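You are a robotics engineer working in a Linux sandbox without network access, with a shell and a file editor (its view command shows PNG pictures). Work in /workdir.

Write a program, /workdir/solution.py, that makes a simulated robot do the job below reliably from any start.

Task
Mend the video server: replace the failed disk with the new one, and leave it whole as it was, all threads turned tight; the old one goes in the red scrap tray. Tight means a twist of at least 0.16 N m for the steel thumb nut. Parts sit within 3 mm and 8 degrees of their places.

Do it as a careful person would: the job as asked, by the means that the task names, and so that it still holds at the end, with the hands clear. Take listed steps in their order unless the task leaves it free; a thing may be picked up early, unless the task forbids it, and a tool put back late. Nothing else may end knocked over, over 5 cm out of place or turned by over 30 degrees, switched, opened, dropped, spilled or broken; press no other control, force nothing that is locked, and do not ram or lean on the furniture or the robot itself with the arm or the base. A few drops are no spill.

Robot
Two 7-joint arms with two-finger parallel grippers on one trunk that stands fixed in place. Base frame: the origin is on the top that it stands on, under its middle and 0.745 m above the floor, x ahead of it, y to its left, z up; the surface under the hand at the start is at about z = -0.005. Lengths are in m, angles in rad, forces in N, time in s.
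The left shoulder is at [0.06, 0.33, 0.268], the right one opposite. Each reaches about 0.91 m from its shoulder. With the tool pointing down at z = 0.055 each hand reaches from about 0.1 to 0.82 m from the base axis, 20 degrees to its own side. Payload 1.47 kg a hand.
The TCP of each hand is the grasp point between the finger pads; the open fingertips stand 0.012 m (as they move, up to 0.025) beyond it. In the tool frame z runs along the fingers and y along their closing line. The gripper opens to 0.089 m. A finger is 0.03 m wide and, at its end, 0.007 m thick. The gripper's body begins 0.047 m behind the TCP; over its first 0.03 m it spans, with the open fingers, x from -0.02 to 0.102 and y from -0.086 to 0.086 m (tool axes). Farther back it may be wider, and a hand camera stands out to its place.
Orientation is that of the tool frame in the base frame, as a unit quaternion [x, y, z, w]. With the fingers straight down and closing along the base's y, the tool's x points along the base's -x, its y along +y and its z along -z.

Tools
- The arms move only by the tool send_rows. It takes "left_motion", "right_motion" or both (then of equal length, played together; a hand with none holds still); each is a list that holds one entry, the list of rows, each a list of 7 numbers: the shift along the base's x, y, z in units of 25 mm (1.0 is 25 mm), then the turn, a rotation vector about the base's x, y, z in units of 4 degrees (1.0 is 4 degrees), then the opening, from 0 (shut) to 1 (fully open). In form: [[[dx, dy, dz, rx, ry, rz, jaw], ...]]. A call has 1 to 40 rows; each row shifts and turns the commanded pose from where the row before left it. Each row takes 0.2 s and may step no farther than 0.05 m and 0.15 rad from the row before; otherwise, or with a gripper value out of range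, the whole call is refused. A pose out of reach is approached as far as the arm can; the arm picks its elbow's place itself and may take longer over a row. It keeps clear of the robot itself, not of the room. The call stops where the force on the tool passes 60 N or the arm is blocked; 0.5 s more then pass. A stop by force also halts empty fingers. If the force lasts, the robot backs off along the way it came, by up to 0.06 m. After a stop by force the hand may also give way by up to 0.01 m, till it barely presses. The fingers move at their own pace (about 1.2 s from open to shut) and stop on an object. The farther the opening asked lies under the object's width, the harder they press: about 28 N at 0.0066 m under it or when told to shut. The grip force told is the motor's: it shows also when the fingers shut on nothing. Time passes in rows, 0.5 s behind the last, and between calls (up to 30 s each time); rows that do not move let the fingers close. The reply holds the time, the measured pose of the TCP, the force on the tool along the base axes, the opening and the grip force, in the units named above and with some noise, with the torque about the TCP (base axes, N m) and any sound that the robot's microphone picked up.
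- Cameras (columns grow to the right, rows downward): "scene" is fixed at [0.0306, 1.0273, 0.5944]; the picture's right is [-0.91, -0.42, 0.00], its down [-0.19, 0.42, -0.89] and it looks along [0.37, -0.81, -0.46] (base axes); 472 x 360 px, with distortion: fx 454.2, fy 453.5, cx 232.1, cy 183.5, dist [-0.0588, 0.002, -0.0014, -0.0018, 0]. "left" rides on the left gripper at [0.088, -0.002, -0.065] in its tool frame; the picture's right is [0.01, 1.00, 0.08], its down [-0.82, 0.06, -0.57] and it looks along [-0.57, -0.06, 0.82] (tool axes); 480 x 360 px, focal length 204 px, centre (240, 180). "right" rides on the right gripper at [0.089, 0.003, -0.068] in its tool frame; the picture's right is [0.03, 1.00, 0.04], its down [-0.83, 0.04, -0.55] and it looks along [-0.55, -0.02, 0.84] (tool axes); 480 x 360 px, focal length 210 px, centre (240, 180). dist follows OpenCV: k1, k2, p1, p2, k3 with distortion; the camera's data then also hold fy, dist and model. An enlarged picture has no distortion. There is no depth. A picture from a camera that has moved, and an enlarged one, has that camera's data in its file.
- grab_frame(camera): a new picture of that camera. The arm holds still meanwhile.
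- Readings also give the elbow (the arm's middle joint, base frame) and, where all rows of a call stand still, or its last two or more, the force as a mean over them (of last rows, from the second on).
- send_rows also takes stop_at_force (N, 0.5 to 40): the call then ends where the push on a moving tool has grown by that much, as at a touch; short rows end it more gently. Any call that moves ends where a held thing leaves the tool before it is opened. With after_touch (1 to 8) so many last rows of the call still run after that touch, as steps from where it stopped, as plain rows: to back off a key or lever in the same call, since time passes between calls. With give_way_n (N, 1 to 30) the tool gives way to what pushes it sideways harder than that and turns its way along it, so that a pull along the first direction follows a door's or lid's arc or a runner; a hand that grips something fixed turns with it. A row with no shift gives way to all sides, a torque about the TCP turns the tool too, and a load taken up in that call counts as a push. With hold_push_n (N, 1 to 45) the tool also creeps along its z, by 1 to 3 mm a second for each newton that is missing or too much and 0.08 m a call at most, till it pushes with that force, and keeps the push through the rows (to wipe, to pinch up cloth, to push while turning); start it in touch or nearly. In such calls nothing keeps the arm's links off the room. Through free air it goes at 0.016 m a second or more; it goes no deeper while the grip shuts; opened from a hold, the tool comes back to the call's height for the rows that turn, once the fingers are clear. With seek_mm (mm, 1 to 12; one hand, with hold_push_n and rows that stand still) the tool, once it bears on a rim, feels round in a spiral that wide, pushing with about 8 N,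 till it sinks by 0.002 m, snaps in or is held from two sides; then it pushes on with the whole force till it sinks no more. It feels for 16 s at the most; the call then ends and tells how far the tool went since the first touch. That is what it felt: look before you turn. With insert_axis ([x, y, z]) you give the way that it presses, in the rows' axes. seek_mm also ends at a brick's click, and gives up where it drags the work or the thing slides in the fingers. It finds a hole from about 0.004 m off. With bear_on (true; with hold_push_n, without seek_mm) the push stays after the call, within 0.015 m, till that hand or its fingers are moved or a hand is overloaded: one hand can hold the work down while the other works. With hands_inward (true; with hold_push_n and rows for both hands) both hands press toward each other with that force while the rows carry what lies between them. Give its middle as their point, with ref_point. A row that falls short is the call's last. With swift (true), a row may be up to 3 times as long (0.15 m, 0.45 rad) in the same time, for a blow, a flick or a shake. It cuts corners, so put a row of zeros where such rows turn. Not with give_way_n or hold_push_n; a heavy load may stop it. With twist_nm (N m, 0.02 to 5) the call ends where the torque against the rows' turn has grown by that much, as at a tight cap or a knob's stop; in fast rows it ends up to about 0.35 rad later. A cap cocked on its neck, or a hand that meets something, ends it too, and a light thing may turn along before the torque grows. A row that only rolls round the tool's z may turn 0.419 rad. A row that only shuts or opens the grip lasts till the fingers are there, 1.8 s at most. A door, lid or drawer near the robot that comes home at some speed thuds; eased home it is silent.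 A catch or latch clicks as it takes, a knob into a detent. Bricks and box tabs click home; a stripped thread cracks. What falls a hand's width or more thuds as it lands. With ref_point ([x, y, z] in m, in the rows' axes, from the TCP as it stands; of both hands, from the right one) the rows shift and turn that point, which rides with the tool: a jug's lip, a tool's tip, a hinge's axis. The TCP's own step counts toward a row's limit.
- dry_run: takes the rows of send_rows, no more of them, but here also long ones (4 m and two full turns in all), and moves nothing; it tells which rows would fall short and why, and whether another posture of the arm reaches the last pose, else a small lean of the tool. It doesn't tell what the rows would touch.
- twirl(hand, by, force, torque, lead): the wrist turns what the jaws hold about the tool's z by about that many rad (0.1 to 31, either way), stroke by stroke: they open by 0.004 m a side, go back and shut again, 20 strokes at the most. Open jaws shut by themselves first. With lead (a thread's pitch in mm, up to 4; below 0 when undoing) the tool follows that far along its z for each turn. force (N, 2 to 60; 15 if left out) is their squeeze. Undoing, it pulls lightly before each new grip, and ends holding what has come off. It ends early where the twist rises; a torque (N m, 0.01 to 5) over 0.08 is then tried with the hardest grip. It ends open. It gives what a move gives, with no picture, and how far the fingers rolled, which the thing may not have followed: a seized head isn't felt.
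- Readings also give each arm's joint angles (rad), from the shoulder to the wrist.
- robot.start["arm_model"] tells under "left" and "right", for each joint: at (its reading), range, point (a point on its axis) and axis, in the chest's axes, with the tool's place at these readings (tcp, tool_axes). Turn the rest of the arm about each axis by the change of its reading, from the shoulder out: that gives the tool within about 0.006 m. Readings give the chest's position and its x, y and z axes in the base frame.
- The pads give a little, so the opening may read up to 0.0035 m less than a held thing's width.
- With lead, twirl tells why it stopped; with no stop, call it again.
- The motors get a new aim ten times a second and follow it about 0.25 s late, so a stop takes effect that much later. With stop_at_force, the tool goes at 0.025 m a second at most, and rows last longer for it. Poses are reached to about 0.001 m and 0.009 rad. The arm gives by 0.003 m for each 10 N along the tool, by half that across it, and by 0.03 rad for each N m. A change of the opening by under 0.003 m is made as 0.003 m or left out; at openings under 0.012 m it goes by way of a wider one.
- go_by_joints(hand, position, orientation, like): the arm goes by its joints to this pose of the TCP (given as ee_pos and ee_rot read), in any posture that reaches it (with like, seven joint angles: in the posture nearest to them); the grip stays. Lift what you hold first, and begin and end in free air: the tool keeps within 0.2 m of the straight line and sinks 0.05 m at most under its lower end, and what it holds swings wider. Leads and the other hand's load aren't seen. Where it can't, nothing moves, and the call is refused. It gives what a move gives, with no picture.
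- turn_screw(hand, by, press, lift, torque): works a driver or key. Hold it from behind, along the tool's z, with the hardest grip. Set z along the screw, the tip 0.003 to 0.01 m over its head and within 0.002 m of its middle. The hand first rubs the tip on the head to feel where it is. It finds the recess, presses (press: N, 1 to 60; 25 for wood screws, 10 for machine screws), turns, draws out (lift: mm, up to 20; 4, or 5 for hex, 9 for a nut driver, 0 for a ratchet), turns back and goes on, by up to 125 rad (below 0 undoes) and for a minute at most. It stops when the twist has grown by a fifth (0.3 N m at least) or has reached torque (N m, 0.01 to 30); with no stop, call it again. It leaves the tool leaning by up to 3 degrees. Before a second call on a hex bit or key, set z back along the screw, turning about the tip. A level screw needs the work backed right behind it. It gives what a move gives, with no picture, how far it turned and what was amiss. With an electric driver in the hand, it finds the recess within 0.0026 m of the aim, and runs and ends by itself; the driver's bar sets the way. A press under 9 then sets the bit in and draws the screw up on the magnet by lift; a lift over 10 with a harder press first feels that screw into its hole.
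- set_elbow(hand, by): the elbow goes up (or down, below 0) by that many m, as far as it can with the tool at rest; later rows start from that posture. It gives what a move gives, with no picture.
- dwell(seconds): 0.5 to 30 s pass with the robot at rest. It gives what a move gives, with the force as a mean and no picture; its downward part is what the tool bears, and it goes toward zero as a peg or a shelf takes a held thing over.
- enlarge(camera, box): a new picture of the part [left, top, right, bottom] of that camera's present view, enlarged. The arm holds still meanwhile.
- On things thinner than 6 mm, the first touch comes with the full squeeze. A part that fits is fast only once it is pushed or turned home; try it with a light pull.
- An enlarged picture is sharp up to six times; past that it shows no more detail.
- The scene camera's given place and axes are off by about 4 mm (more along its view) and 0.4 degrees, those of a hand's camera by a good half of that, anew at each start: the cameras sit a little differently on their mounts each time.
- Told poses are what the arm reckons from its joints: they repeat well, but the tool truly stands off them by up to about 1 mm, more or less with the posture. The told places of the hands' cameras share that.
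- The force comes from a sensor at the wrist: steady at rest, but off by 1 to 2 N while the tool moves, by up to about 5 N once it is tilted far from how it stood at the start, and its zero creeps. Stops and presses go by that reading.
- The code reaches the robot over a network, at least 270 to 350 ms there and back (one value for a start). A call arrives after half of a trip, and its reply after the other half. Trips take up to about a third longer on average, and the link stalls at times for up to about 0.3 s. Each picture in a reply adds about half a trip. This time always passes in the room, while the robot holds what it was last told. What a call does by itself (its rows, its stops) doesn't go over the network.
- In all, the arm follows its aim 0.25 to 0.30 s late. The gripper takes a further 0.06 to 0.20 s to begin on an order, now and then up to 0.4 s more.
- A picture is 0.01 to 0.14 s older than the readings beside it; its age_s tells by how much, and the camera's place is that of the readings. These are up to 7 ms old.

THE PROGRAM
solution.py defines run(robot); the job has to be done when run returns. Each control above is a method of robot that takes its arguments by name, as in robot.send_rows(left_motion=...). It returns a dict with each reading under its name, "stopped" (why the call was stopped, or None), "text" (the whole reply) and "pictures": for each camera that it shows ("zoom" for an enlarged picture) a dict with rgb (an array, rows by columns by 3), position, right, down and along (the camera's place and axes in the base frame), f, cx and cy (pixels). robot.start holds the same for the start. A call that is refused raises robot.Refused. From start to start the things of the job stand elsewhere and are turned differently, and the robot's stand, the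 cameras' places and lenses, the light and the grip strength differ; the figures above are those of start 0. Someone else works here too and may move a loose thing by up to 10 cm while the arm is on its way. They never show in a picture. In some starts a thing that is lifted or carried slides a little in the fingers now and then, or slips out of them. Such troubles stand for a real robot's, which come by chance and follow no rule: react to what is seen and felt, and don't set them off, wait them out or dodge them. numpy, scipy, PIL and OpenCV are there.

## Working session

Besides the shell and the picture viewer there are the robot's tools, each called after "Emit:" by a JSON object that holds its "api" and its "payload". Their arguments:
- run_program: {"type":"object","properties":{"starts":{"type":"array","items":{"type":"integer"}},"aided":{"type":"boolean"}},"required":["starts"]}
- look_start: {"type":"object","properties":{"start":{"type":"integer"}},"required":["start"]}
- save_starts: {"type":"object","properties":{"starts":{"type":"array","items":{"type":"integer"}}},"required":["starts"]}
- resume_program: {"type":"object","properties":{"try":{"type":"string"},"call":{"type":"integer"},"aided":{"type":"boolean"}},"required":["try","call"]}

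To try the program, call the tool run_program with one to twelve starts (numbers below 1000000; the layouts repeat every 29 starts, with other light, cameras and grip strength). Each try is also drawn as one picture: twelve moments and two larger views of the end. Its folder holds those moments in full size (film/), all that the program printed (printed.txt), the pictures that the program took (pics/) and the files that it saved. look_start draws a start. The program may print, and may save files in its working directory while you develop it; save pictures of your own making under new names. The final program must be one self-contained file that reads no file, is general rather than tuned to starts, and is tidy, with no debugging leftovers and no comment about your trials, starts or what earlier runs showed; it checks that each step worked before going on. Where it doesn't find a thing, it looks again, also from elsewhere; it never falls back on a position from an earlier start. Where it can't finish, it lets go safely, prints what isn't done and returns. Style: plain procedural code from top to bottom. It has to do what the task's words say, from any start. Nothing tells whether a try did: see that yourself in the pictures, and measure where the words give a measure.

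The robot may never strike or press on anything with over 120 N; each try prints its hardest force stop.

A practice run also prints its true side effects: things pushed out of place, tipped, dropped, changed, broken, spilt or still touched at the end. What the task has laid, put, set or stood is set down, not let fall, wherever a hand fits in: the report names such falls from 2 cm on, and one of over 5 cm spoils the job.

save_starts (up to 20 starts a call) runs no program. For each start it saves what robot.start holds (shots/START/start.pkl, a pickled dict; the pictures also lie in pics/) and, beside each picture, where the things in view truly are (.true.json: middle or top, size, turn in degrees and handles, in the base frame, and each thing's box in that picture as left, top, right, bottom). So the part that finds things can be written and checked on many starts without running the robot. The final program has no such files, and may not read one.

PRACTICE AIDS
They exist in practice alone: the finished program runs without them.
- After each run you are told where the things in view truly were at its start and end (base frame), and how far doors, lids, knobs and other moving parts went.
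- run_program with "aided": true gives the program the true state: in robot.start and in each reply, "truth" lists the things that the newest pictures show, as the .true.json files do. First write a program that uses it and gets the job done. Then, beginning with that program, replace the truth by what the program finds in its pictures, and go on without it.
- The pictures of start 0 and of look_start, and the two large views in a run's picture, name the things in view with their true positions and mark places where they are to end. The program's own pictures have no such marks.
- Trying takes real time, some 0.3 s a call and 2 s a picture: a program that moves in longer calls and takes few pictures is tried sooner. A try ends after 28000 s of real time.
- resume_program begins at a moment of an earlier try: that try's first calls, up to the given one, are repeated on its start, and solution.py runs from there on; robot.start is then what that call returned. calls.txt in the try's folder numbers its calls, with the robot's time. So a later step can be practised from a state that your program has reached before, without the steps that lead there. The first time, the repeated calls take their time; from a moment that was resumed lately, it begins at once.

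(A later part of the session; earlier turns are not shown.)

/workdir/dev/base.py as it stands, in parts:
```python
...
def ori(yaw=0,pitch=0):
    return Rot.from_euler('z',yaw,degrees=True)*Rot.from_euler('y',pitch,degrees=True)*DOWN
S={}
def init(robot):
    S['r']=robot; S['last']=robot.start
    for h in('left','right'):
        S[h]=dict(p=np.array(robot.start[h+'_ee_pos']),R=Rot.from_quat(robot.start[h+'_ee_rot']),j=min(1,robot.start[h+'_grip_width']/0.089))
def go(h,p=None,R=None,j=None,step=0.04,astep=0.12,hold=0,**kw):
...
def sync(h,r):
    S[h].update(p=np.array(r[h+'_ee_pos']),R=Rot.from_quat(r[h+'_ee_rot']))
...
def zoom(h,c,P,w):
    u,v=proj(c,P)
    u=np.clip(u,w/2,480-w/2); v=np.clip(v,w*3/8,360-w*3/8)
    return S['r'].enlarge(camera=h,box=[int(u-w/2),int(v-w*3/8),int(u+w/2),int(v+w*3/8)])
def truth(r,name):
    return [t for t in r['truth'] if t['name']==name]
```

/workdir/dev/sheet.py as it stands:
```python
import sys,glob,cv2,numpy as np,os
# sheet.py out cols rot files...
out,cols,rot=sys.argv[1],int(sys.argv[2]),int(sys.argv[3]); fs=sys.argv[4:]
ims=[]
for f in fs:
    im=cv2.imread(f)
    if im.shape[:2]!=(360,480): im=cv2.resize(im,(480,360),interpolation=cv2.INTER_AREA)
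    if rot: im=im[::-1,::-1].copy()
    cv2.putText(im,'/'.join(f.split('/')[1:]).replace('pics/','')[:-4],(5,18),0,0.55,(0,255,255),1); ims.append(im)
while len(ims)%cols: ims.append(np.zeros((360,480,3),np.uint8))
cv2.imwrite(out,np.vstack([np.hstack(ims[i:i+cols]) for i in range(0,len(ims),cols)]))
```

View /workdir/dev/s.png

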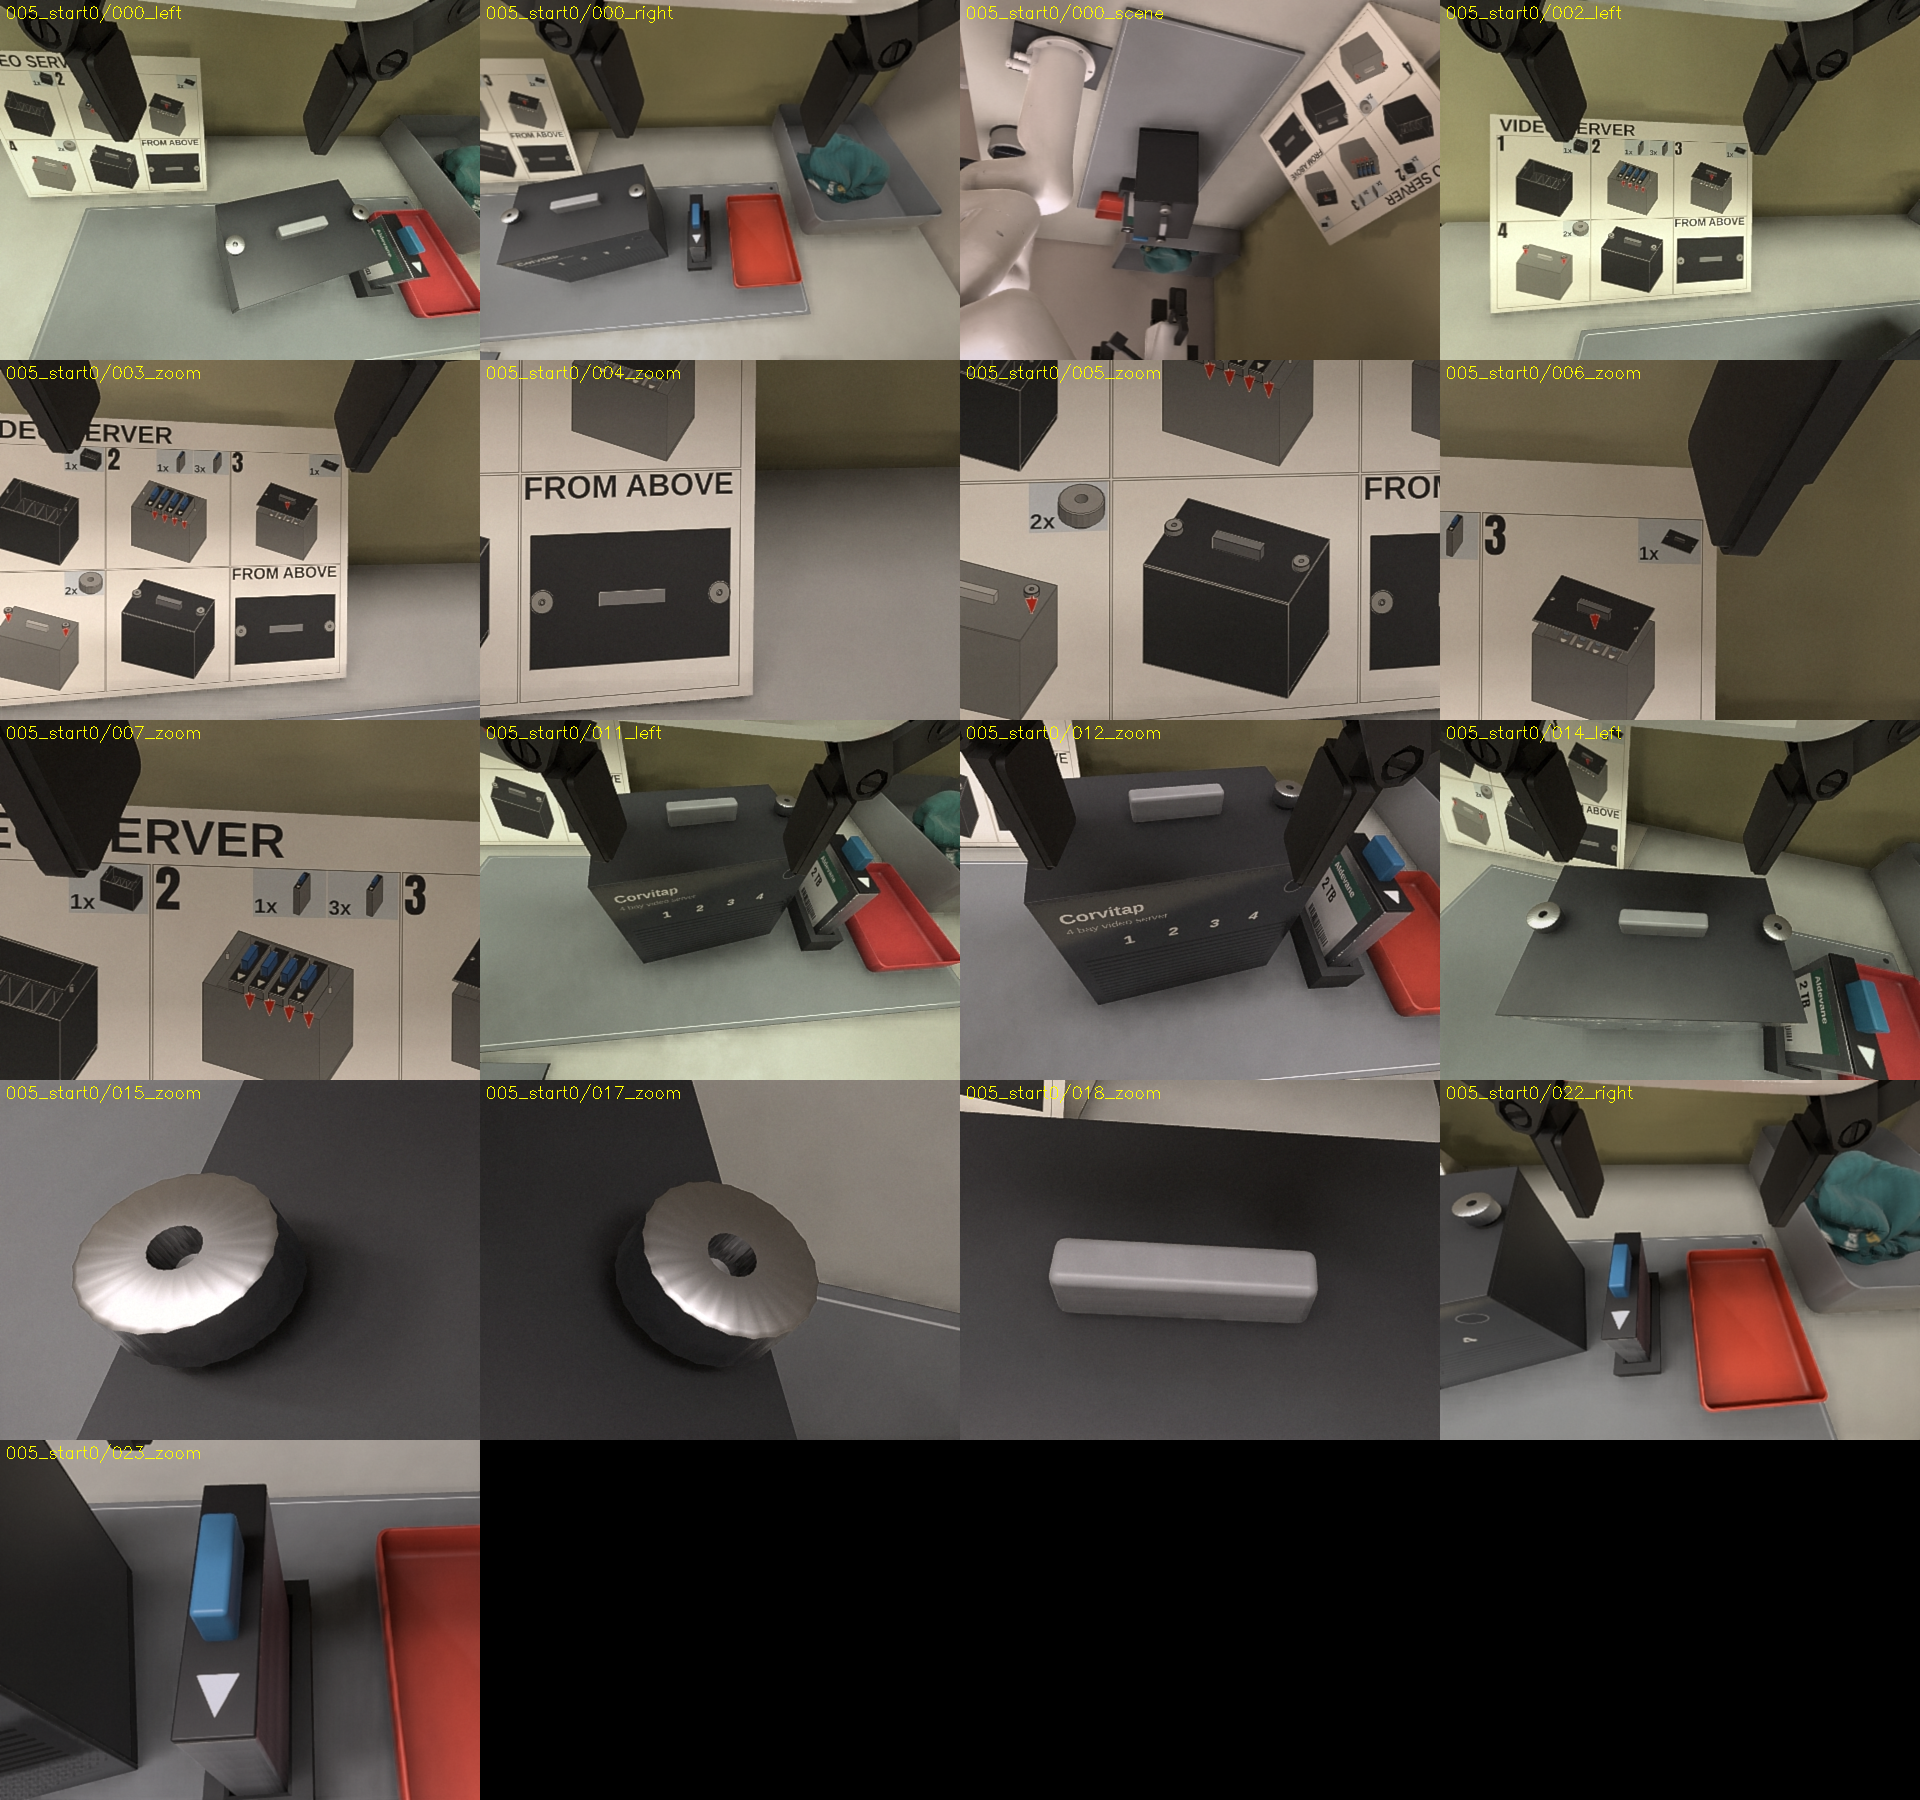

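```bash
cd /workdir; cat dev/base.py > solution.py; cat >> solution.py <<'E'
def tw(h,**k):
    r=S['r'].twirl(hand=h,**k); sync(h,r); S[h]['j']=r[h+'_grip_width']/0.089
    print('TWIRL',k,'\n','\n'.join(l for l in r['text'].split('\n') if not l.startswith(('chest','right' if h=='left' else 'left'))))
    return r
def run(robot):
    init(robot)
    go('right',[0.3,-0.33,0.35])
    for w in (0.089,0.06,0.04,0.032,0.024,0.012,0.0):
        go('left',[0.3,0.38,0.05],ori(0),j=w/0.089,hold=3)
        go('left',[0.3,0.38,0.0],step=0.002,stop_at_force=3)
    go('left',[0.3,0.38,0.26],j=0.5)
    go('left',[0.328,0.187,0.26])
    r=go('left',[0.328,0.187,0.221])
    robot.grab_frame(camera='left')
    r=tw('left',by=-31,force=30,lead=-1.0)
    robot.grab_frame(camera='left')
E
```

```text
(no output)
```

Emit:
{"api": "run_program", "payload": {"starts": [0], "aided": true}}

```text
start 0: the program ran to its end; ended at 122 s after 21 calls; force stops 0; side effects: the hand isn't clear of nvr disk0; nvr nut0 was turned back after it was tightened; picture: runs/006_start0/film.png
truly, at the start (base frame, m): server lid middle [0.355, 0.097, 0.202], turned -73.0 degrees; new disk middle [0.359, -0.093, 0.089], turned -85.0 degrees; steel thumb nut middle [0.328, 0.187, 0.201], turned -73.0 degrees; steel thumb nut middle [0.382, 0.007, 0.201], turned -73.0 degrees; red scrap tray top [0.373, -0.237, 0.009], turned 96.0 degrees; video server middle [0.355, 0.097, 0.104], turned -73.0 degrees; grey kitting board middle [0.34, 0.096, 0.02], turned -84.0 degrees
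truly, at the end (base frame, m): server lid middle [0.355, 0.097, 0.202], turned -73.0 degrees; new disk middle [0.359, -0.093, 0.089], turned -85.0 degrees; steel thumb nut middle [0.328, 0.187, 0.204], turned -123.0 degrees; red scrap tray top [0.373, -0.237, 0.008], turned 96.0 degrees; video server middle [0.355, 0.097, 0.104], turned -73.0 degrees; grey kitting board middle [0.34, 0.096, 0.02], turned -84.0 degrees; red scrap tray middle [0.373, -0.237, 0.021], turned 96.0 degrees; server leaflet middle [0.603, 0.474, 0.127], turned -84.0 degrees; teal t-shirt middle [0.583, -0.488, 0.04], its own corners (two of the hem, then the upper outer ends) [[0.594, -0.617, 0.001], [0.559, -0.479, 0.0], [0.718, -0.575, 0.0], [0.529, -0.57, 0.0]], the middle of its top edge [0.601, -0.353, 0.004], 13% lying open
ol changed by as much as was asked; the commanded pose now lies on the row's line, as far along as the tool got []
left go [0.3  0.38 0.05] -> [0.2998, 0.3804, 0.0496] F [0.5, 0.3, -0.1] T [-0.05, 0.07, 0.01] w 0.0319 0.0 t 21.9 None []
left go [0.3  0.38 0.  ] -> [0.2996, 0.3808, 0.0295] F [-0.1, 0.3, 0.4] T [-0.01, 0.03, 0.01] w 0.0319 0.0 t 25.1 stopped in row 12 (left hand): the force on the tool changed by as much as was asked; the commanded pose now lies on the row's line, as far along as the tool got []
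left go [0.3  0.38 0.05] -> [0.3003, 0.3795, 0.0503] F [0.5, 0.3, -0.1] T [-0.04, 0.08, 0.0] w 0.024 0.1 t 26.7 None []
left go [0.3  0.38 0.  ] -> [0.3005, 0.3799, 0.029] F [-1.3, 0.5, 2.7] T [-0.01, 0.02, -0.01] w 0.0235 0.0 t 30.3 stopped in row 14 (left hand): the force on the tool changed by as much as was asked; the commanded pose now lies on the row's line, as far along as the tool got []
left go [0.3  0.38 0.05] -> [0.2999, 0.3796, 0.0498] F [-0.1, 0.1, 0.2] T [-0.02, 0.0, 0.0] w 0.0121 0.0 t 31.9 None []
left go [0.3  0.38 0.  ] -> [0.3, 0.3798, 0.0297] F [0.1, 0.1, 0.3] T [-0.02, 0.05, 0.0] w 0.0121 0.1 t 35.2 stopped in row 12 (left hand): the force on the tool changed by as much as was asked; the commanded pose now lies on the row's line, as far along as the tool got []
left go [0.3  0.38 0.05] -> [0.2999, 0.3796, 0.0503] F [0.0, 0.2, 0.2] T [-0.03, 0.01, 0.0] w 0.0 22.8 t 36.9 None []
left go [0.3  0.38 0.  ] -> [0.3002, 0.3796, 0.0285] F [0.0, -0.1, 2.1] T [0.0, 0.08, -0.01] w 0.0 22.4 t 40.6 stopped in row 15 (left hand): the force on the tool changed by as much as was asked; the commanded pose now lies on the row's line, as far along as the tool got []
left go [0.3  0.38 0.26] -> [0.2998, 0.3804, 0.2596] F [0.1, 0.0, 0.0] T [0.01, 0.03, 0.0] w 0.044 0.0 t 42.7 None []
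left go [0.328 0.187 0.26 ] -> [0.3287, 0.1886, 0.2603] F [0.1, 0.0, 0.1] T [-0.01, 0.02, 0.0] w 0.044 0.1 t 45.3 None []
left go [0.328 0.187 0.221] -> [0.3283, 0.1877, 0.2208] F [0.0, 0.3, 0.2] T [-0.06, 0.0, 0.0] w 0.044 0.1 t 47.1 None []
TWIRL {'by': -31, 'force': 30, 'lead': -1.0} 
 time_s: 121.3
left_ee_pos: [0.328, 0.1874, 0.2238]
left_ee_rot: [0.419, 0.908, -0.004, -0.001]
left_wrist_force: [0.3, 0.2, -0.1]
left_mean force: [0.21, 0.09, -0.03]
left_ft_torque: [-0.02, 0.06, 0.0]
left_grip_width: 0.0352
left_grip_force: 0.0
left_joint angles: [-0.267, -0.728, 0.63, 2.553, 0.435, 1.244, 2.361]
left_elbow: [-0.0891, 0.257, 0.5151]
fingers rolled: -17.994
strokes: 7
```

```bash
cd /workdir; d=$(ls -d runs/* | tail -1); cat $d/printed.txt; python3 dev/sheet.py dev/s.png 2 1 $(ls $d/pics/*.png | tail -n +4)
```

```text
right go [ 0.3  -0.33  0.35] -> [0.2993, -0.3304, 0.35] F [-0.2, -0.2, 0.3] T [0.03, -0.02, 0.0] w 0.0889 0.1 t 2.1 None []
left go [0.3  0.38 0.05] -> [0.2999, 0.3799, 0.05] F [0.4, 0.2, 0.1] T [-0.03, 0.06, 0.0] w 0.0889 0.2 t 5.5 None []
left go [0.3  0.38 0.  ] -> [0.3002, 0.3796, 0.0166] F [-0.1, 0.4, 0.7] T [-0.09, 0.02, -0.01] w 0.0889 0.7 t 10.0 stopped in row 19 (left hand): the force on the tool changed by as much as was asked; the commanded pose now lies on the row's line, as far along as the tool got []
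left go [0.3  0.38 0.05] -> [0.3006, 0.3801, 0.0506] F [0.1, 0.2, 0.0] T [-0.04, 0.02, 0.0] w 0.0601 0.0 t 11.7 None []
left go [0.3  0.38 0.  ] -> [0.3006, 0.3801, 0.0257] F [0.4, -0.3, 0.2] T [0.04, 0.05, 0.01] w 0.0601 0.1 t 15.3 stopped in row 14 (left hand): the force on the tool changed by as much as was asked; the commanded pose now lies on the row's line, as far along as the tool got []
left go [0.3  0.38 0.05] -> [0.2996, 0.3799, 0.05] F [0.3, 0.2, -0.1] T [-0.03, 0.06, 0.0] w 0.04 0.1 t 17.0 None []
left go [0.3  0.38 0.  ] -> [0.2995, 0.3796, 0.0291] F [0.1, 0.1, 0.5] T [-0.02, 0.03, 0.02] w 0.04 0.0 t 20.2 stopped in row 12 (left hand): the force on the tool changed by as much as was asked; the commanded pose now lies on the row's line, as far along as the tool got []
left go [0.3  0.38 0.05] -> [0.2998, 0.3804, 0.0496] F [0.5, 0.3, -0.1] T [-0.05, 0.07, 0.01] w 0.0319 0.0 t 21.9 None []
left go [0.3  0.38 0.  ] -> [0.2996, 0.3808, 0.0295] F [-0.1, 0.3, 0.4] T [-0.01, 0.03, 0.01] w 0.0319 0.0 t 25.1 stopped in row 12 (left hand): the force on the tool changed by as much as was asked; the commanded pose now lies on the row's line, as far along as the tool got []
left go [0.3  0.38 0.05] -> [0.3003, 0.3795, 0.0503] F [0.5, 0.3, -0.1] T [-0.04, 0.08, 0.0] w 0.024 0.1 t 26.7 None []
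left go [0.3  0.38 0.  ] -> [0.3005, 0.3799, 0.029] F [-1.3, 0.5, 2.7] T [-0.01, 0.02, -0.01] w 0.0235 0.0 t 30.3 stopped in row 14 (left hand): the force on the tool changed by as much as was asked; the commanded pose now lies on the row's line, as far along as the tool got []
left go [0.3  0.38 0.05] -> [0.2999, 0.3796, 0.0498] F [-0.1, 0.1, 0.2] T [-0.02, 0.0, 0.0] w 0.0121 0.0 t 31.9 None []
left go [0.3  0.38 0.  ] -> [0.3, 0.3798, 0.0297] F [0.1, 0.1, 0.3] T [-0.02, 0.05, 0.0] w 0.0121 0.1 t 35.2 stopped in row 12 (left hand): the force on the tool changed by as much as was asked; the commanded pose now lies on the row's line, as far along as the tool got []
left go [0.3  0.38 0.05] -> [0.2999, 0.3796, 0.0503] F [0.0, 0.2, 0.2] T [-0.03, 0.01, 0.0] w 0.0 22.8 t 36.9 None []
left go [0.3  0.38 0.  ] -> [0.3002, 0.3796, 0.0285] F [0.0, -0.1, 2.1] T [0.0, 0.08, -0.01] w 0.0 22.4 t 40.6 stopped in row 15 (left hand): the force on the tool changed by as much as was asked; the commanded pose now lies on the row's line, as far along as the tool got []
left go [0.3  0.38 0.26] -> [0.2998, 0.3804, 0.2596] F [0.1, 0.0, 0.0] T [0.01, 0.03, 0.0] w 0.044 0.0 t 42.7 None []
left go [0.328 0.187 0.26 ] -> [0.3287, 0.1886, 0.2603] F [0.1, 0.0, 0.1] T [-0.01, 0.02, 0.0] w 0.044 0.1 t 45.3 None []
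left go [0.328 0.187 0.221] -> [0.3283, 0.1877, 0.2208] F [0.0, 0.3, 0.2] T [-0.06, 0.0, 0.0] w 0.044 0.1 t 47.1 None []
TWIRL {'by': -31, 'force': 30, 'lead': -1.0} 
 time_s: 121.3
left_ee_pos: [0.328, 0.1874, 0.2238]
left_ee_rot: [0.419, 0.908, -0.004, -0.001]
left_wrist_force: [0.3, 0.2, -0.1]
left_mean force: [0.21, 0.09, -0.03]
left_ft_torque: [-0.02, 0.06, 0.0]
left_grip_width: 0.0352
left_grip_force: 0.0
left_joint angles: [-0.267, -0.728, 0.63, 2.553, 0.435, 1.244, 2.361]
left_elbow: [-0.0891, 0.257, 0.5151]
fingers rolled: -17.994
strokes: 7
```

```bash
cd /workdir && tail -3 runs/006_start0/calls.txt; cat >> dev/base.py <<'E'
def tw(h,**k):
    r=S['r'].twirl(hand=h,**k); sync(h,r); S[h]['j']=r[h+'_grip_width']/0.089
    print('TWIRL',k,'\n','\n'.join(l for l in r['text'].split('\n') if not l.startswith(('chest','right' if h=='left' else 'left'))), r['stopped'])
    return r
E
cat dev/base.py > solution.py; cat >> solution.py <<'E'
def run(robot):
    init(robot)
    for i in range(4):
        r=tw('left',by=-31,force=30,lead=-1.0)
        p=robot.grab_frame(camera='left')
        print(truth(p,'steel thumb nut'))
        if r['left_grip_force']>3: break
    go('left',S['left']['p']+[0,0,0.03],j=0.017/0.089,step=0.005)
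    p=robot.grab_frame(camera='left');c=p['pictures']['left']
    print(truth(p,'steel thumb nut'))
    zoom('left',c,[0.328,0.187,0.215],160)
    go('right',[0.3,-0.03,0.3],ori(90,-25))
    p=robot.grab_frame(camera='right');c=p['pictures']['right']
    zoom('right',c,[0.328,0.187,0.215],80)
E
```

```text
19 47.4 s grab_frame
20 121.3 s twirl
21 121.7 s grab_frame
```

Emit:
{"api": "resume_program", "payload": {"try": "006_start0", "call": 20, "aided": true}}

```text
start 0: the program ran to its end; ended at 237 s after 10 calls; force stops 0; side effects: nvr nut0 is still touched; picture: runs/007_start0/film.png
truly, at the start (base frame, m): server lid middle [0.355, 0.097, 0.202], turned -73.0 degrees; new disk middle [0.359, -0.093, 0.089], turned -85.0 degrees; steel thumb nut middle [0.328, 0.187, 0.201], turned -73.0 degrees; steel thumb nut middle [0.382, 0.007, 0.201], turned -73.0 degrees; red scrap tray top [0.373, -0.237, 0.009], turned 96.0 degrees; video server middle [0.355, 0.097, 0.104], turned -73.0 degrees; grey kitting board middle [0.34, 0.096, 0.02], turned -84.0 degrees
truly, at the end (base frame, m): server lid middle [0.355, 0.097, 0.202], turned -73.0 degrees; new disk middle [0.359, -0.093, 0.089], turned -85.0 degrees; steel thumb nut middle [0.327, 0.187, 0.242], turned 96.0 degrees; steel thumb nut middle [0.382, 0.007, 0.201], turned -73.0 degrees; video server middle [0.355, 0.097, 0.104], turned -73.0 degrees; grey kitting board middle [0.34, 0.096, 0.02], turned -84.0 degrees; red scrap tray middle [0.373, -0.237, 0.021], turned 96.0 degrees; server leaflet middle [0.603, 0.474, 0.127], turned -84.0 degrees
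TWIRL {'by': -31, 'force': 30, 'lead': -1.0} 
 time_s: 196.8
left_ee_pos: [0.3282, 0.1872, 0.2272]
left_ee_rot: [0.08, 0.997, -0.003, -0.001]
left_wrist_force: [0.1, -0.3, -0.2]
left_mean force: [0.35, -0.16, -0.2]
left_ft_torque: [0.05, 0.03, 0.01]
left_grip_width: 0.0356
left_grip_force: 0.2
left_joint angles: [-0.475, -0.852, 0.77, 2.531, 0.574, 1.342, 2.925]
left_elbow: [-0.0969, 0.2079, 0.4889]
fingers rolled: -16.406
strokes: 6 None
[{'name': 'steel thumb nut', 'centre': [0.328, 0.187, 0.206], 'size': [0.024, 0.024, 0.016], 'yaw': 96.0, 'tilt': 0, 'foot_top_z': [0.198, 0.214]}, {'name': 'steel thumb nut', 'centre': [0.382, 0.007, 0.201], 'size': [0.024, 0.024, 0.016], 'yaw': -73.0, 'tilt': 0, 'foot_top_z': [0.193, 0.209]}]
TWIRL {'by': -31, 'force': 30, 'lead': -1.0} 
 time_s: 228.6
left_ee_pos: [0.3271, 0.1872, 0.2329]
left_ee_rot: [0.08, 0.997, 0.0, 0.0]
left_wrist_force: [0.6, -0.1, -0.4]
left_ft_torque: [0.02, 0.11, 0.0]
left_grip_width: 0.0231
left_grip_force: 28.2
left_joint angles: [-0.499, -0.878, 0.777, 2.517, 0.583, 1.372, 2.913]
left_elbow: [-0.0989, 0.201, 0.4839]
fingers rolled: -6.283
strokes: 3
stopped: it has come off its thread and is still held it has come off its thread and is still held
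[{'name': 'steel thumb nut', 'centre': [0.328, 0.187, 0.212], 'size': [0.024, 0.024, 0.016], 'yaw': 96.0, 'tilt': 0, 'foot_top_z': [0.204, 0.22]}, {'name': 'steel thumb nut', 'centre': [0.382, 0.007, 0.201], 'size': [0.024, 0.024, 0.016], 'yaw': -73.0, 'tilt': 0, 'foot_top_z': [0.193, 0.209]}]
left go [0.3271 0.1872 0.2629] -> [0.327, 0.187, 0.2632] F [0.1, 0.1, -0.5] T [-0.02, 0.03, 0.0] w 0.0231 28.0 t 231.3 None []
[{'name': 'steel thumb nut', 'centre': [0.328, 0.187, 0.242], 'size': [0.024, 0.024, 0.016], 'yaw': 96.0, 'tilt': 0, 'foot_top_z': [0.234, 0.25]}, {'name': 'steel thumb nut', 'centre': [0.382, 0.007, 0.201], 'size': [0.024, 0.024, 0.016], 'yaw': -73.0, 'tilt': 0, 'foot_top_z': [0.193, 0.209]}]
right go [ 0.3  -0.03  0.3 ] -> [0.2992, -0.0304, 0.2998] F [0.0, 0.0, 0.5] T [-0.04, 0.0, 0.0] w 0.0889 0.1 t 235.9 None []
```

```bash
cd /workdir; d=$(ls -d runs/* | tail -1); cat $d/printed.txt; python3 dev/sheet.py dev/s.png 3 1 $(ls $d/pics/*.png | grep -v /000_)
```

```text
TWIRL {'by': -31, 'force': 30, 'lead': -1.0} 
 time_s: 196.8
left_ee_pos: [0.3282, 0.1872, 0.2272]
left_ee_rot: [0.08, 0.997, -0.003, -0.001]
left_wrist_force: [0.1, -0.3, -0.2]
left_mean force: [0.35, -0.16, -0.2]
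left_ft_torque: [0.05, 0.03, 0.01]
left_grip_width: 0.0356
left_grip_force: 0.2
left_joint angles: [-0.475, -0.852, 0.77, 2.531, 0.574, 1.342, 2.925]
left_elbow: [-0.0969, 0.2079, 0.4889]
fingers rolled: -16.406
strokes: 6 None
[{'name': 'steel thumb nut', 'centre': [0.328, 0.187, 0.206], 'size': [0.024, 0.024, 0.016], 'yaw': 96.0, 'tilt': 0, 'foot_top_z': [0.198, 0.214]}, {'name': 'steel thumb nut', 'centre': [0.382, 0.007, 0.201], 'size': [0.024, 0.024, 0.016], 'yaw': -73.0, 'tilt': 0, 'foot_top_z': [0.193, 0.209]}]
TWIRL {'by': -31, 'force': 30, 'lead': -1.0} 
 time_s: 228.6
left_ee_pos: [0.3271, 0.1872, 0.2329]
left_ee_rot: [0.08, 0.997, 0.0, 0.0]
left_wrist_force: [0.6, -0.1, -0.4]
left_ft_torque: [0.02, 0.11, 0.0]
left_grip_width: 0.0231
left_grip_force: 28.2
left_joint angles: [-0.499, -0.878, 0.777, 2.517, 0.583, 1.372, 2.913]
left_elbow: [-0.0989, 0.201, 0.4839]
fingers rolled: -6.283
strokes: 3
stopped: it has come off its thread and is still held it has come off its thread and is still held
[{'name': 'steel thumb nut', 'centre': [0.328, 0.187, 0.212], 'size': [0.024, 0.024, 0.016], 'yaw': 96.0, 'tilt': 0, 'foot_top_z': [0.204, 0.22]}, {'name': 'steel thumb nut', 'centre': [0.382, 0.007, 0.201], 'size': [0.024, 0.024, 0.016], 'yaw': -73.0, 'tilt': 0, 'foot_top_z': [0.193, 0.209]}]
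left go [0.3271 0.1872 0.2629] -> [0.327, 0.187, 0.2632] F [0.1, 0.1, -0.5] T [-0.02, 0.03, 0.0] w 0.0231 28.0 t 231.3 None []
[{'name': 'steel thumb nut', 'centre': [0.328, 0.187, 0.242], 'size': [0.024, 0.024, 0.016], 'yaw': 96.0, 'tilt': 0, 'foot_top_z': [0.234, 0.25]}, {'name': 'steel thumb nut', 'centre': [0.382, 0.007, 0.201], 'size': [0.024, 0.024, 0.016], 'yaw': -73.0, 'tilt': 0, 'foot_top_z': [0.193, 0.209]}]
right go [ 0.3  -0.03  0.3 ] -> [0.2992, -0.0304, 0.2998] F [0.0, 0.0, 0.5] T [-0.04, 0.0, 0.0] w 0.0889 0.1 t 235.9 None []
```

View /workdir/dev/s.png

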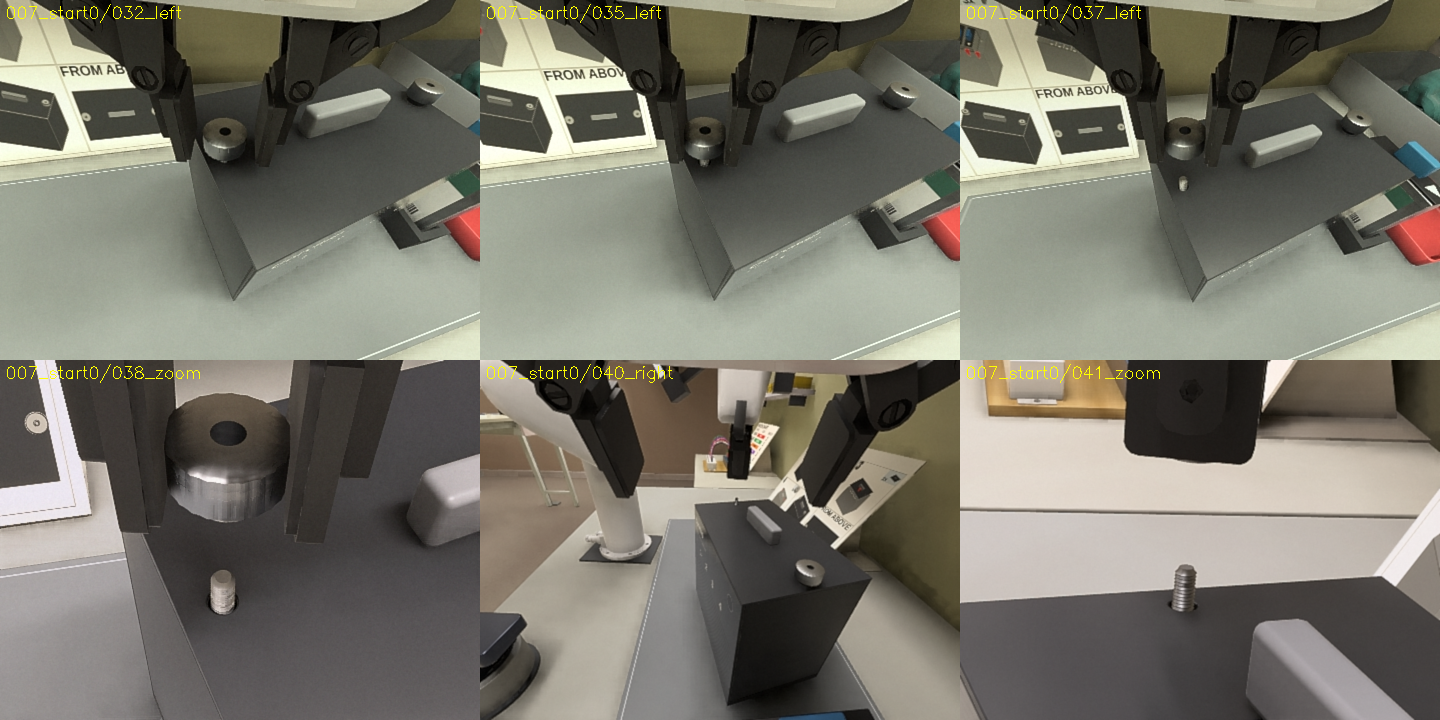

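```bash
cd /workdir && cat > dev/shelf.py <<'E'
import pickle,json,numpy as np,cv2
def proj(c,P):
    d=np.array(P)-c['position']; z=d@c['along']; x=d@c['right']/z; y=d@c['down']/z
    k=c['dist']; r2=x*x+y*y; s=1+k[0]*r2+k[1]*r2*r2
    return np.stack([c['cx']+c['f']*x*s,c['cy']+c['fy']*y*s],-1)
ims=[]
for s in (5,7,10,20,3,18):
    c=pickle.load(open(f'shots/{s}/start.pkl','rb'))['pictures']['scene']
    T={t['name']:t for t in json.load(open(f'shots/{s}/pics/000_scene.true.json'))['things']}
    b=T['green kitting board']; a=np.radians(b['yaw']+90); X=np.array([np.cos(a),np.sin(a),0]); Y=np.array([-np.sin(a),np.cos(a),0])
    o=np.array(b['centre'][:2]+[b['foot_top_z'][0]])-0.185*X
    im=cv2.resize(c['rgb'][:,:,::-1],None,fx=1.4,fy=1.4)
    for dx,col in((0,(0,0,255)),(-0.03,(0,255,0)),(-0.06,(255,0,0))):
        P=np.array([o+dx*X+t*Y for t in np.linspace(-0.6,0.6,25)])
        for q in proj(c,P)*1.4: cv2.circle(im,(int(q[0]),int(q[1])),2,col,-1)
    ims.append(im)
cv2.imwrite('dev/s.png',np.vstack([np.hstack(ims[:3]),np.hstack(ims[3:])]))
E
python3 dev/shelf.py; cat runs/007_start0/calls.txt | tail -11
cat dev/base.py > solution.py; cat >> solution.py <<'E'
def show(h,r):
    print('  ',r['time_s'],r[h+'_ee_pos'],r[h+'_ee_rot'],'F',r[h+'_wrist_force'],'T',r[h+'_ft_torque'],r[h+'_grip_width'],r[h+'_grip_force'],r[h+'_joint angles'],r['stopped'],[l for l in r['text'].split('\n') if not l.startswith(('chest','right_','left_','time'))])
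def run(robot):
    init(robot)
    S['left']['j']=0.017/0.089
    go('right',[0.3,-0.33,0.3],ori(0))
    go('left',[0.23,0.30,0.26],ori(0))
    go('left',[0.23,0.30,0.045])
    go('left',[0.23,0.30,0.02],step=0.002,stop_at_force=3)
    go('left',j=0.5)
    go('left',[0.23,0.30,0.26])
    show('left',go('left',[0.382,0.007,0.26],ori(-10)))
    show('left',go('left',[0.382,0.007,0.222]))
    for k in range(9):
        n=12; A=280
        show('left',go('left',j=0.016/0.089))
        r=robot.send_rows(left_motion=[[[0,0,0.001*A/360/n/0.025,0,0,A/n/4,0.016/0.089]]*n]); show('left',r)
        r=robot.send_rows(left_motion=[[[0,0,0.0015/0.025,0,0,0,0.016/0.089]]+[[0,0,0,0,0,0,0.016/0.089]]*2]); show('left',r)
        if k>4 and r['left_wrist_force'][2]>-1.2: break
        r=robot.send_rows(left_motion=[[[0,0,-0.0015/0.025,0,0,0,0.016/0.089],[0,0,0,0,0,0,0.034/0.089]]+[[0,0,0,0,0,-A/n/4,0.034/0.089]]*n]); show('left',r)
    sync('left',r)
    go('left',S['left']['p']+[0,0,0.02],step=0.004,stop_at_force=5)
    p=robot.grab_frame(camera='left');print(truth(p,'steel thumb nut'))
    go('left',[0.382,0.007,0.27],ori(0),astep=0.14)
    go('left',[0.23,0.37,0.26],ori(0))
    go('left',[0.23,0.37,0.045])
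    go('left',[0.23,0.37,0.02],step=0.002,stop_at_force=3)
    go('left',j=0.5)
    go('left',[0.23,0.37,0.27])
    go('left',[0.355,0.097,0.27],ori(107))
    go('left',[0.355,0.097,0.222])
    show('left',go('left',j=0))
    robot.grab_frame(camera='left')
    show('left',go('left',[0.355,0.097,0.25],step=0.004,hold=2))
    robot.grab_frame(camera='left')
    go('left',[0.38,0.40,0.25],ori(90))
    go('left',[0.38,0.40,0.05])
    go('left',[0.38,0.40,0.02],step=0.002,stop_at_force=3)
    go('left',j=0.5)
    go('left',[0.38,0.40,0.15])
    robot.grab_frame(camera='left')
    go('right',[0.36,0.1,0.29],ori(17,0))
    r=robot.grab_frame(camera='right'); c=r['pictures']['right']; print(r['truth'])
    zoom('right',c,[0.355,0.097,0.18],280)
    zoom('right',c,[0.355,0.097,0.17],160)
E
```

```text
20 121.3 s twirl
21 196.8 s twirl
22 197.1 s grab_frame
23 228.6 s twirl
24 228.9 s grab_frame
25 231.3 s send_rows
26 231.6 s grab_frame
27 232.1 s enlarge
28 235.9 s send_rows
29 236.2 s grab_frame
30 236.7 s enlarge
```

View /workdir/dev/s.png

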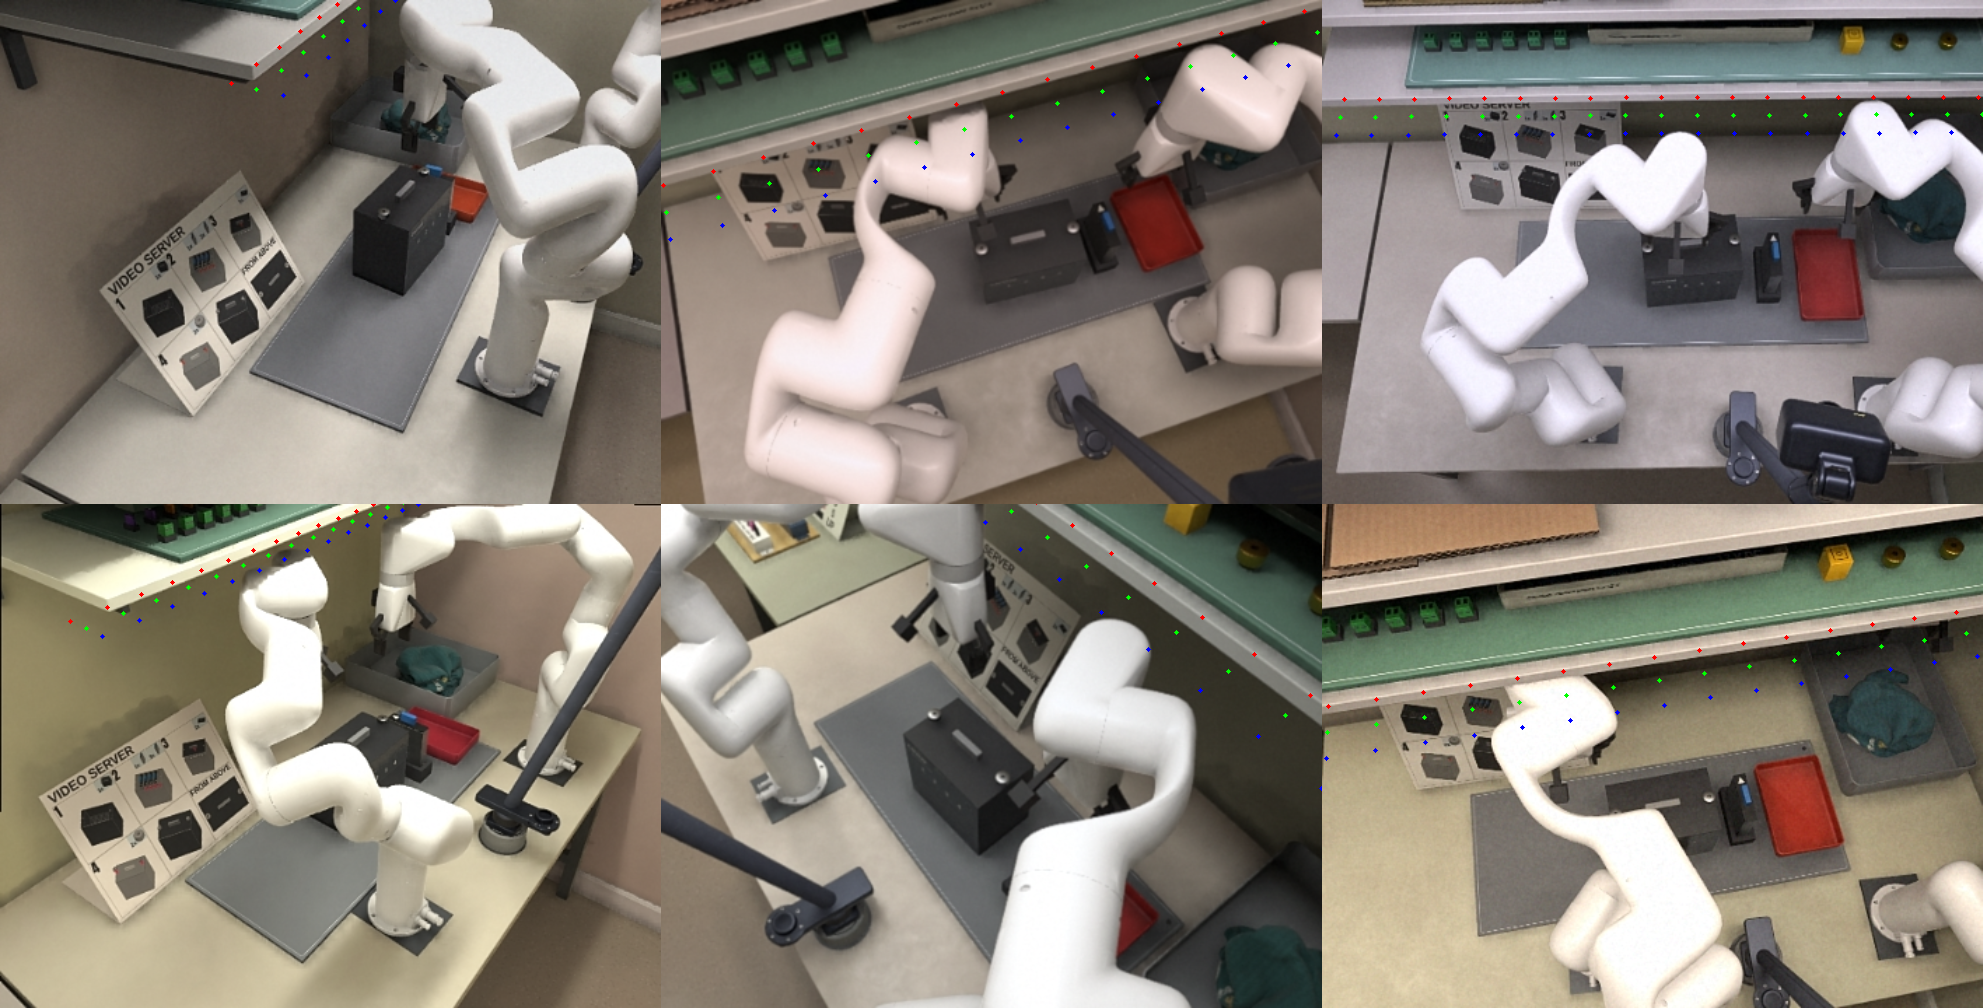

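Emit:
{"api": "resume_program", "payload": {"try": "007_start0", "call": 25, "aided": true}}

```text
start 0: the program ran to its end; ended at 385 s after 68 calls; force stops 0; side effects: nvr case is still touched; nvr lid is still touched; picture: runs/008_start0/film.png
truly, at the start (base frame, m): server lid middle [0.355, 0.097, 0.202], turned -73.0 degrees; new disk middle [0.359, -0.093, 0.089], turned -85.0 degrees; steel thumb nut middle [0.328, 0.187, 0.201], turned -73.0 degrees; steel thumb nut middle [0.382, 0.007, 0.201], turned -73.0 degrees; red scrap tray top [0.373, -0.237, 0.009], turned 96.0 degrees; video server middle [0.355, 0.097, 0.104], turned -73.0 degrees; grey kitting board middle [0.34, 0.096, 0.02], turned -84.0 degrees
truly, at the end (base frame, m): 
 w 0.0444 0.1 t 356.1 None []
left go [0.355 0.097 0.27 ] -> [0.2871, 0.2426, 0.4926] F [0.3, -0.1, 0.1] T [0.01, 0.06, 0.01] w 0.0444 0.1 t 359.1 stopped in row 9 (left hand): the arm was blocked; the commanded pose is now the measured one []
left go [0.355 0.097 0.222] -> [0.2978, 0.2165, 0.4443] F [-0.1, 0.1, 0.3] T [-0.02, 0.0, 0.01] w 0.0444 0.1 t 361.0 stopped in row 3 (left hand): the arm was blocked; the commanded pose is now the measured one []
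left go [0.2978 0.2165 0.4443] -> [0.2978, 0.2164, 0.4439] F [0.2, -0.2, 0.4] T [0.02, 0.03, 0.01] w 0.0 22.8 t 362.9 None []
   362.9 [0.2978, 0.2164, 0.4439] [-0.421, 0.907, 0.001, 0.004] F [0.2, -0.2, 0.4] T [0.02, 0.03, 0.01] 0.0 22.8 [-1.916, -1.424, 0.33, 1.768, 0.782, 2.66, 2.866] None ["left joints allow a turn about the tool's z of: [6.283, 0.0]", 'the left wrist leant on something, up to 6 N', 'stops so far: 3']
left go [0.355 0.097 0.25 ] -> [0.3242, 0.1636, 0.3558] F [0.0, 0.1, 0.4] T [-0.02, 0.02, 0.01] w 0.0 22.4 t 370.8 None []
   370.8 [0.3242, 0.1636, 0.3558] [-0.421, 0.907, 0.001, 0.005] F [0.0, 0.1, 0.4] T [-0.02, 0.02, 0.01] 0.0 22.4 [-1.866, -1.717, 0.367, 1.97, 1.012, 2.702, 3.058] None ["left hand out of reach, approached as far as the arm can: row 1 (row 1: the arm would meet the robot's body; short by 0.004 m and 0.0 rad)", "left joints allow a turn about the tool's z of: [6.283, 0.0]", 'stops so far: 3']
left go [0.38 0.4  0.25] -> [0.3486, 0.4669, 0.356] F [0.1, -0.1, -0.3] T [0.02, 0.02, 0.0] w 0.0 22.6 t 373.9 None []
left go [0.38 0.4  0.05] -> [0.3504, 0.4667, 0.3227] F [0.2, 0.1, 0.3] T [-0.02, 0.05, 0.01] w 0.0 22.8 t 375.1 stopped in row 3 (left hand): the arm was blocked (upper arm on something outside); the commanded pose is now the measured one []
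left go [0.38 0.4  0.02] -> [0.3485, 0.4674, 0.3182] F [0.2, 0.4, 0.1] T [-0.06, 0.05, 0.01] w 0.0 22.8 t 377.1 stopped in row 6 (left hand): the arm was blocked (upper arm on something outside); the commanded pose is now the measured one []
left go [0.3485 0.4674 0.3182] -> [0.3494, 0.4674, 0.3181] F [0.1, 0.1, 0.5] T [-0.02, 0.03, 0.0] w 0.044 0.0 t 379.0 None []
left go [0.38 0.4  0.15] -> [0.3486, 0.4674, 0.3176] F [0.3, 0.2, 0.2] T [-0.04, 0.05, 0.0] w 0.044 0.1 t 380.1 stopped in row 2 (left hand): the arm was blocked (upper arm on something outside); the commanded pose is now the measured one []
right go [0.36 0.1  0.29] -> [0.3477, 0.0116, 0.2919] F [-0.3, 0.0, 0.3] T [0.0, -0.06, -0.01] w 0.0889 0.0 t 383.4 None []
[]
```

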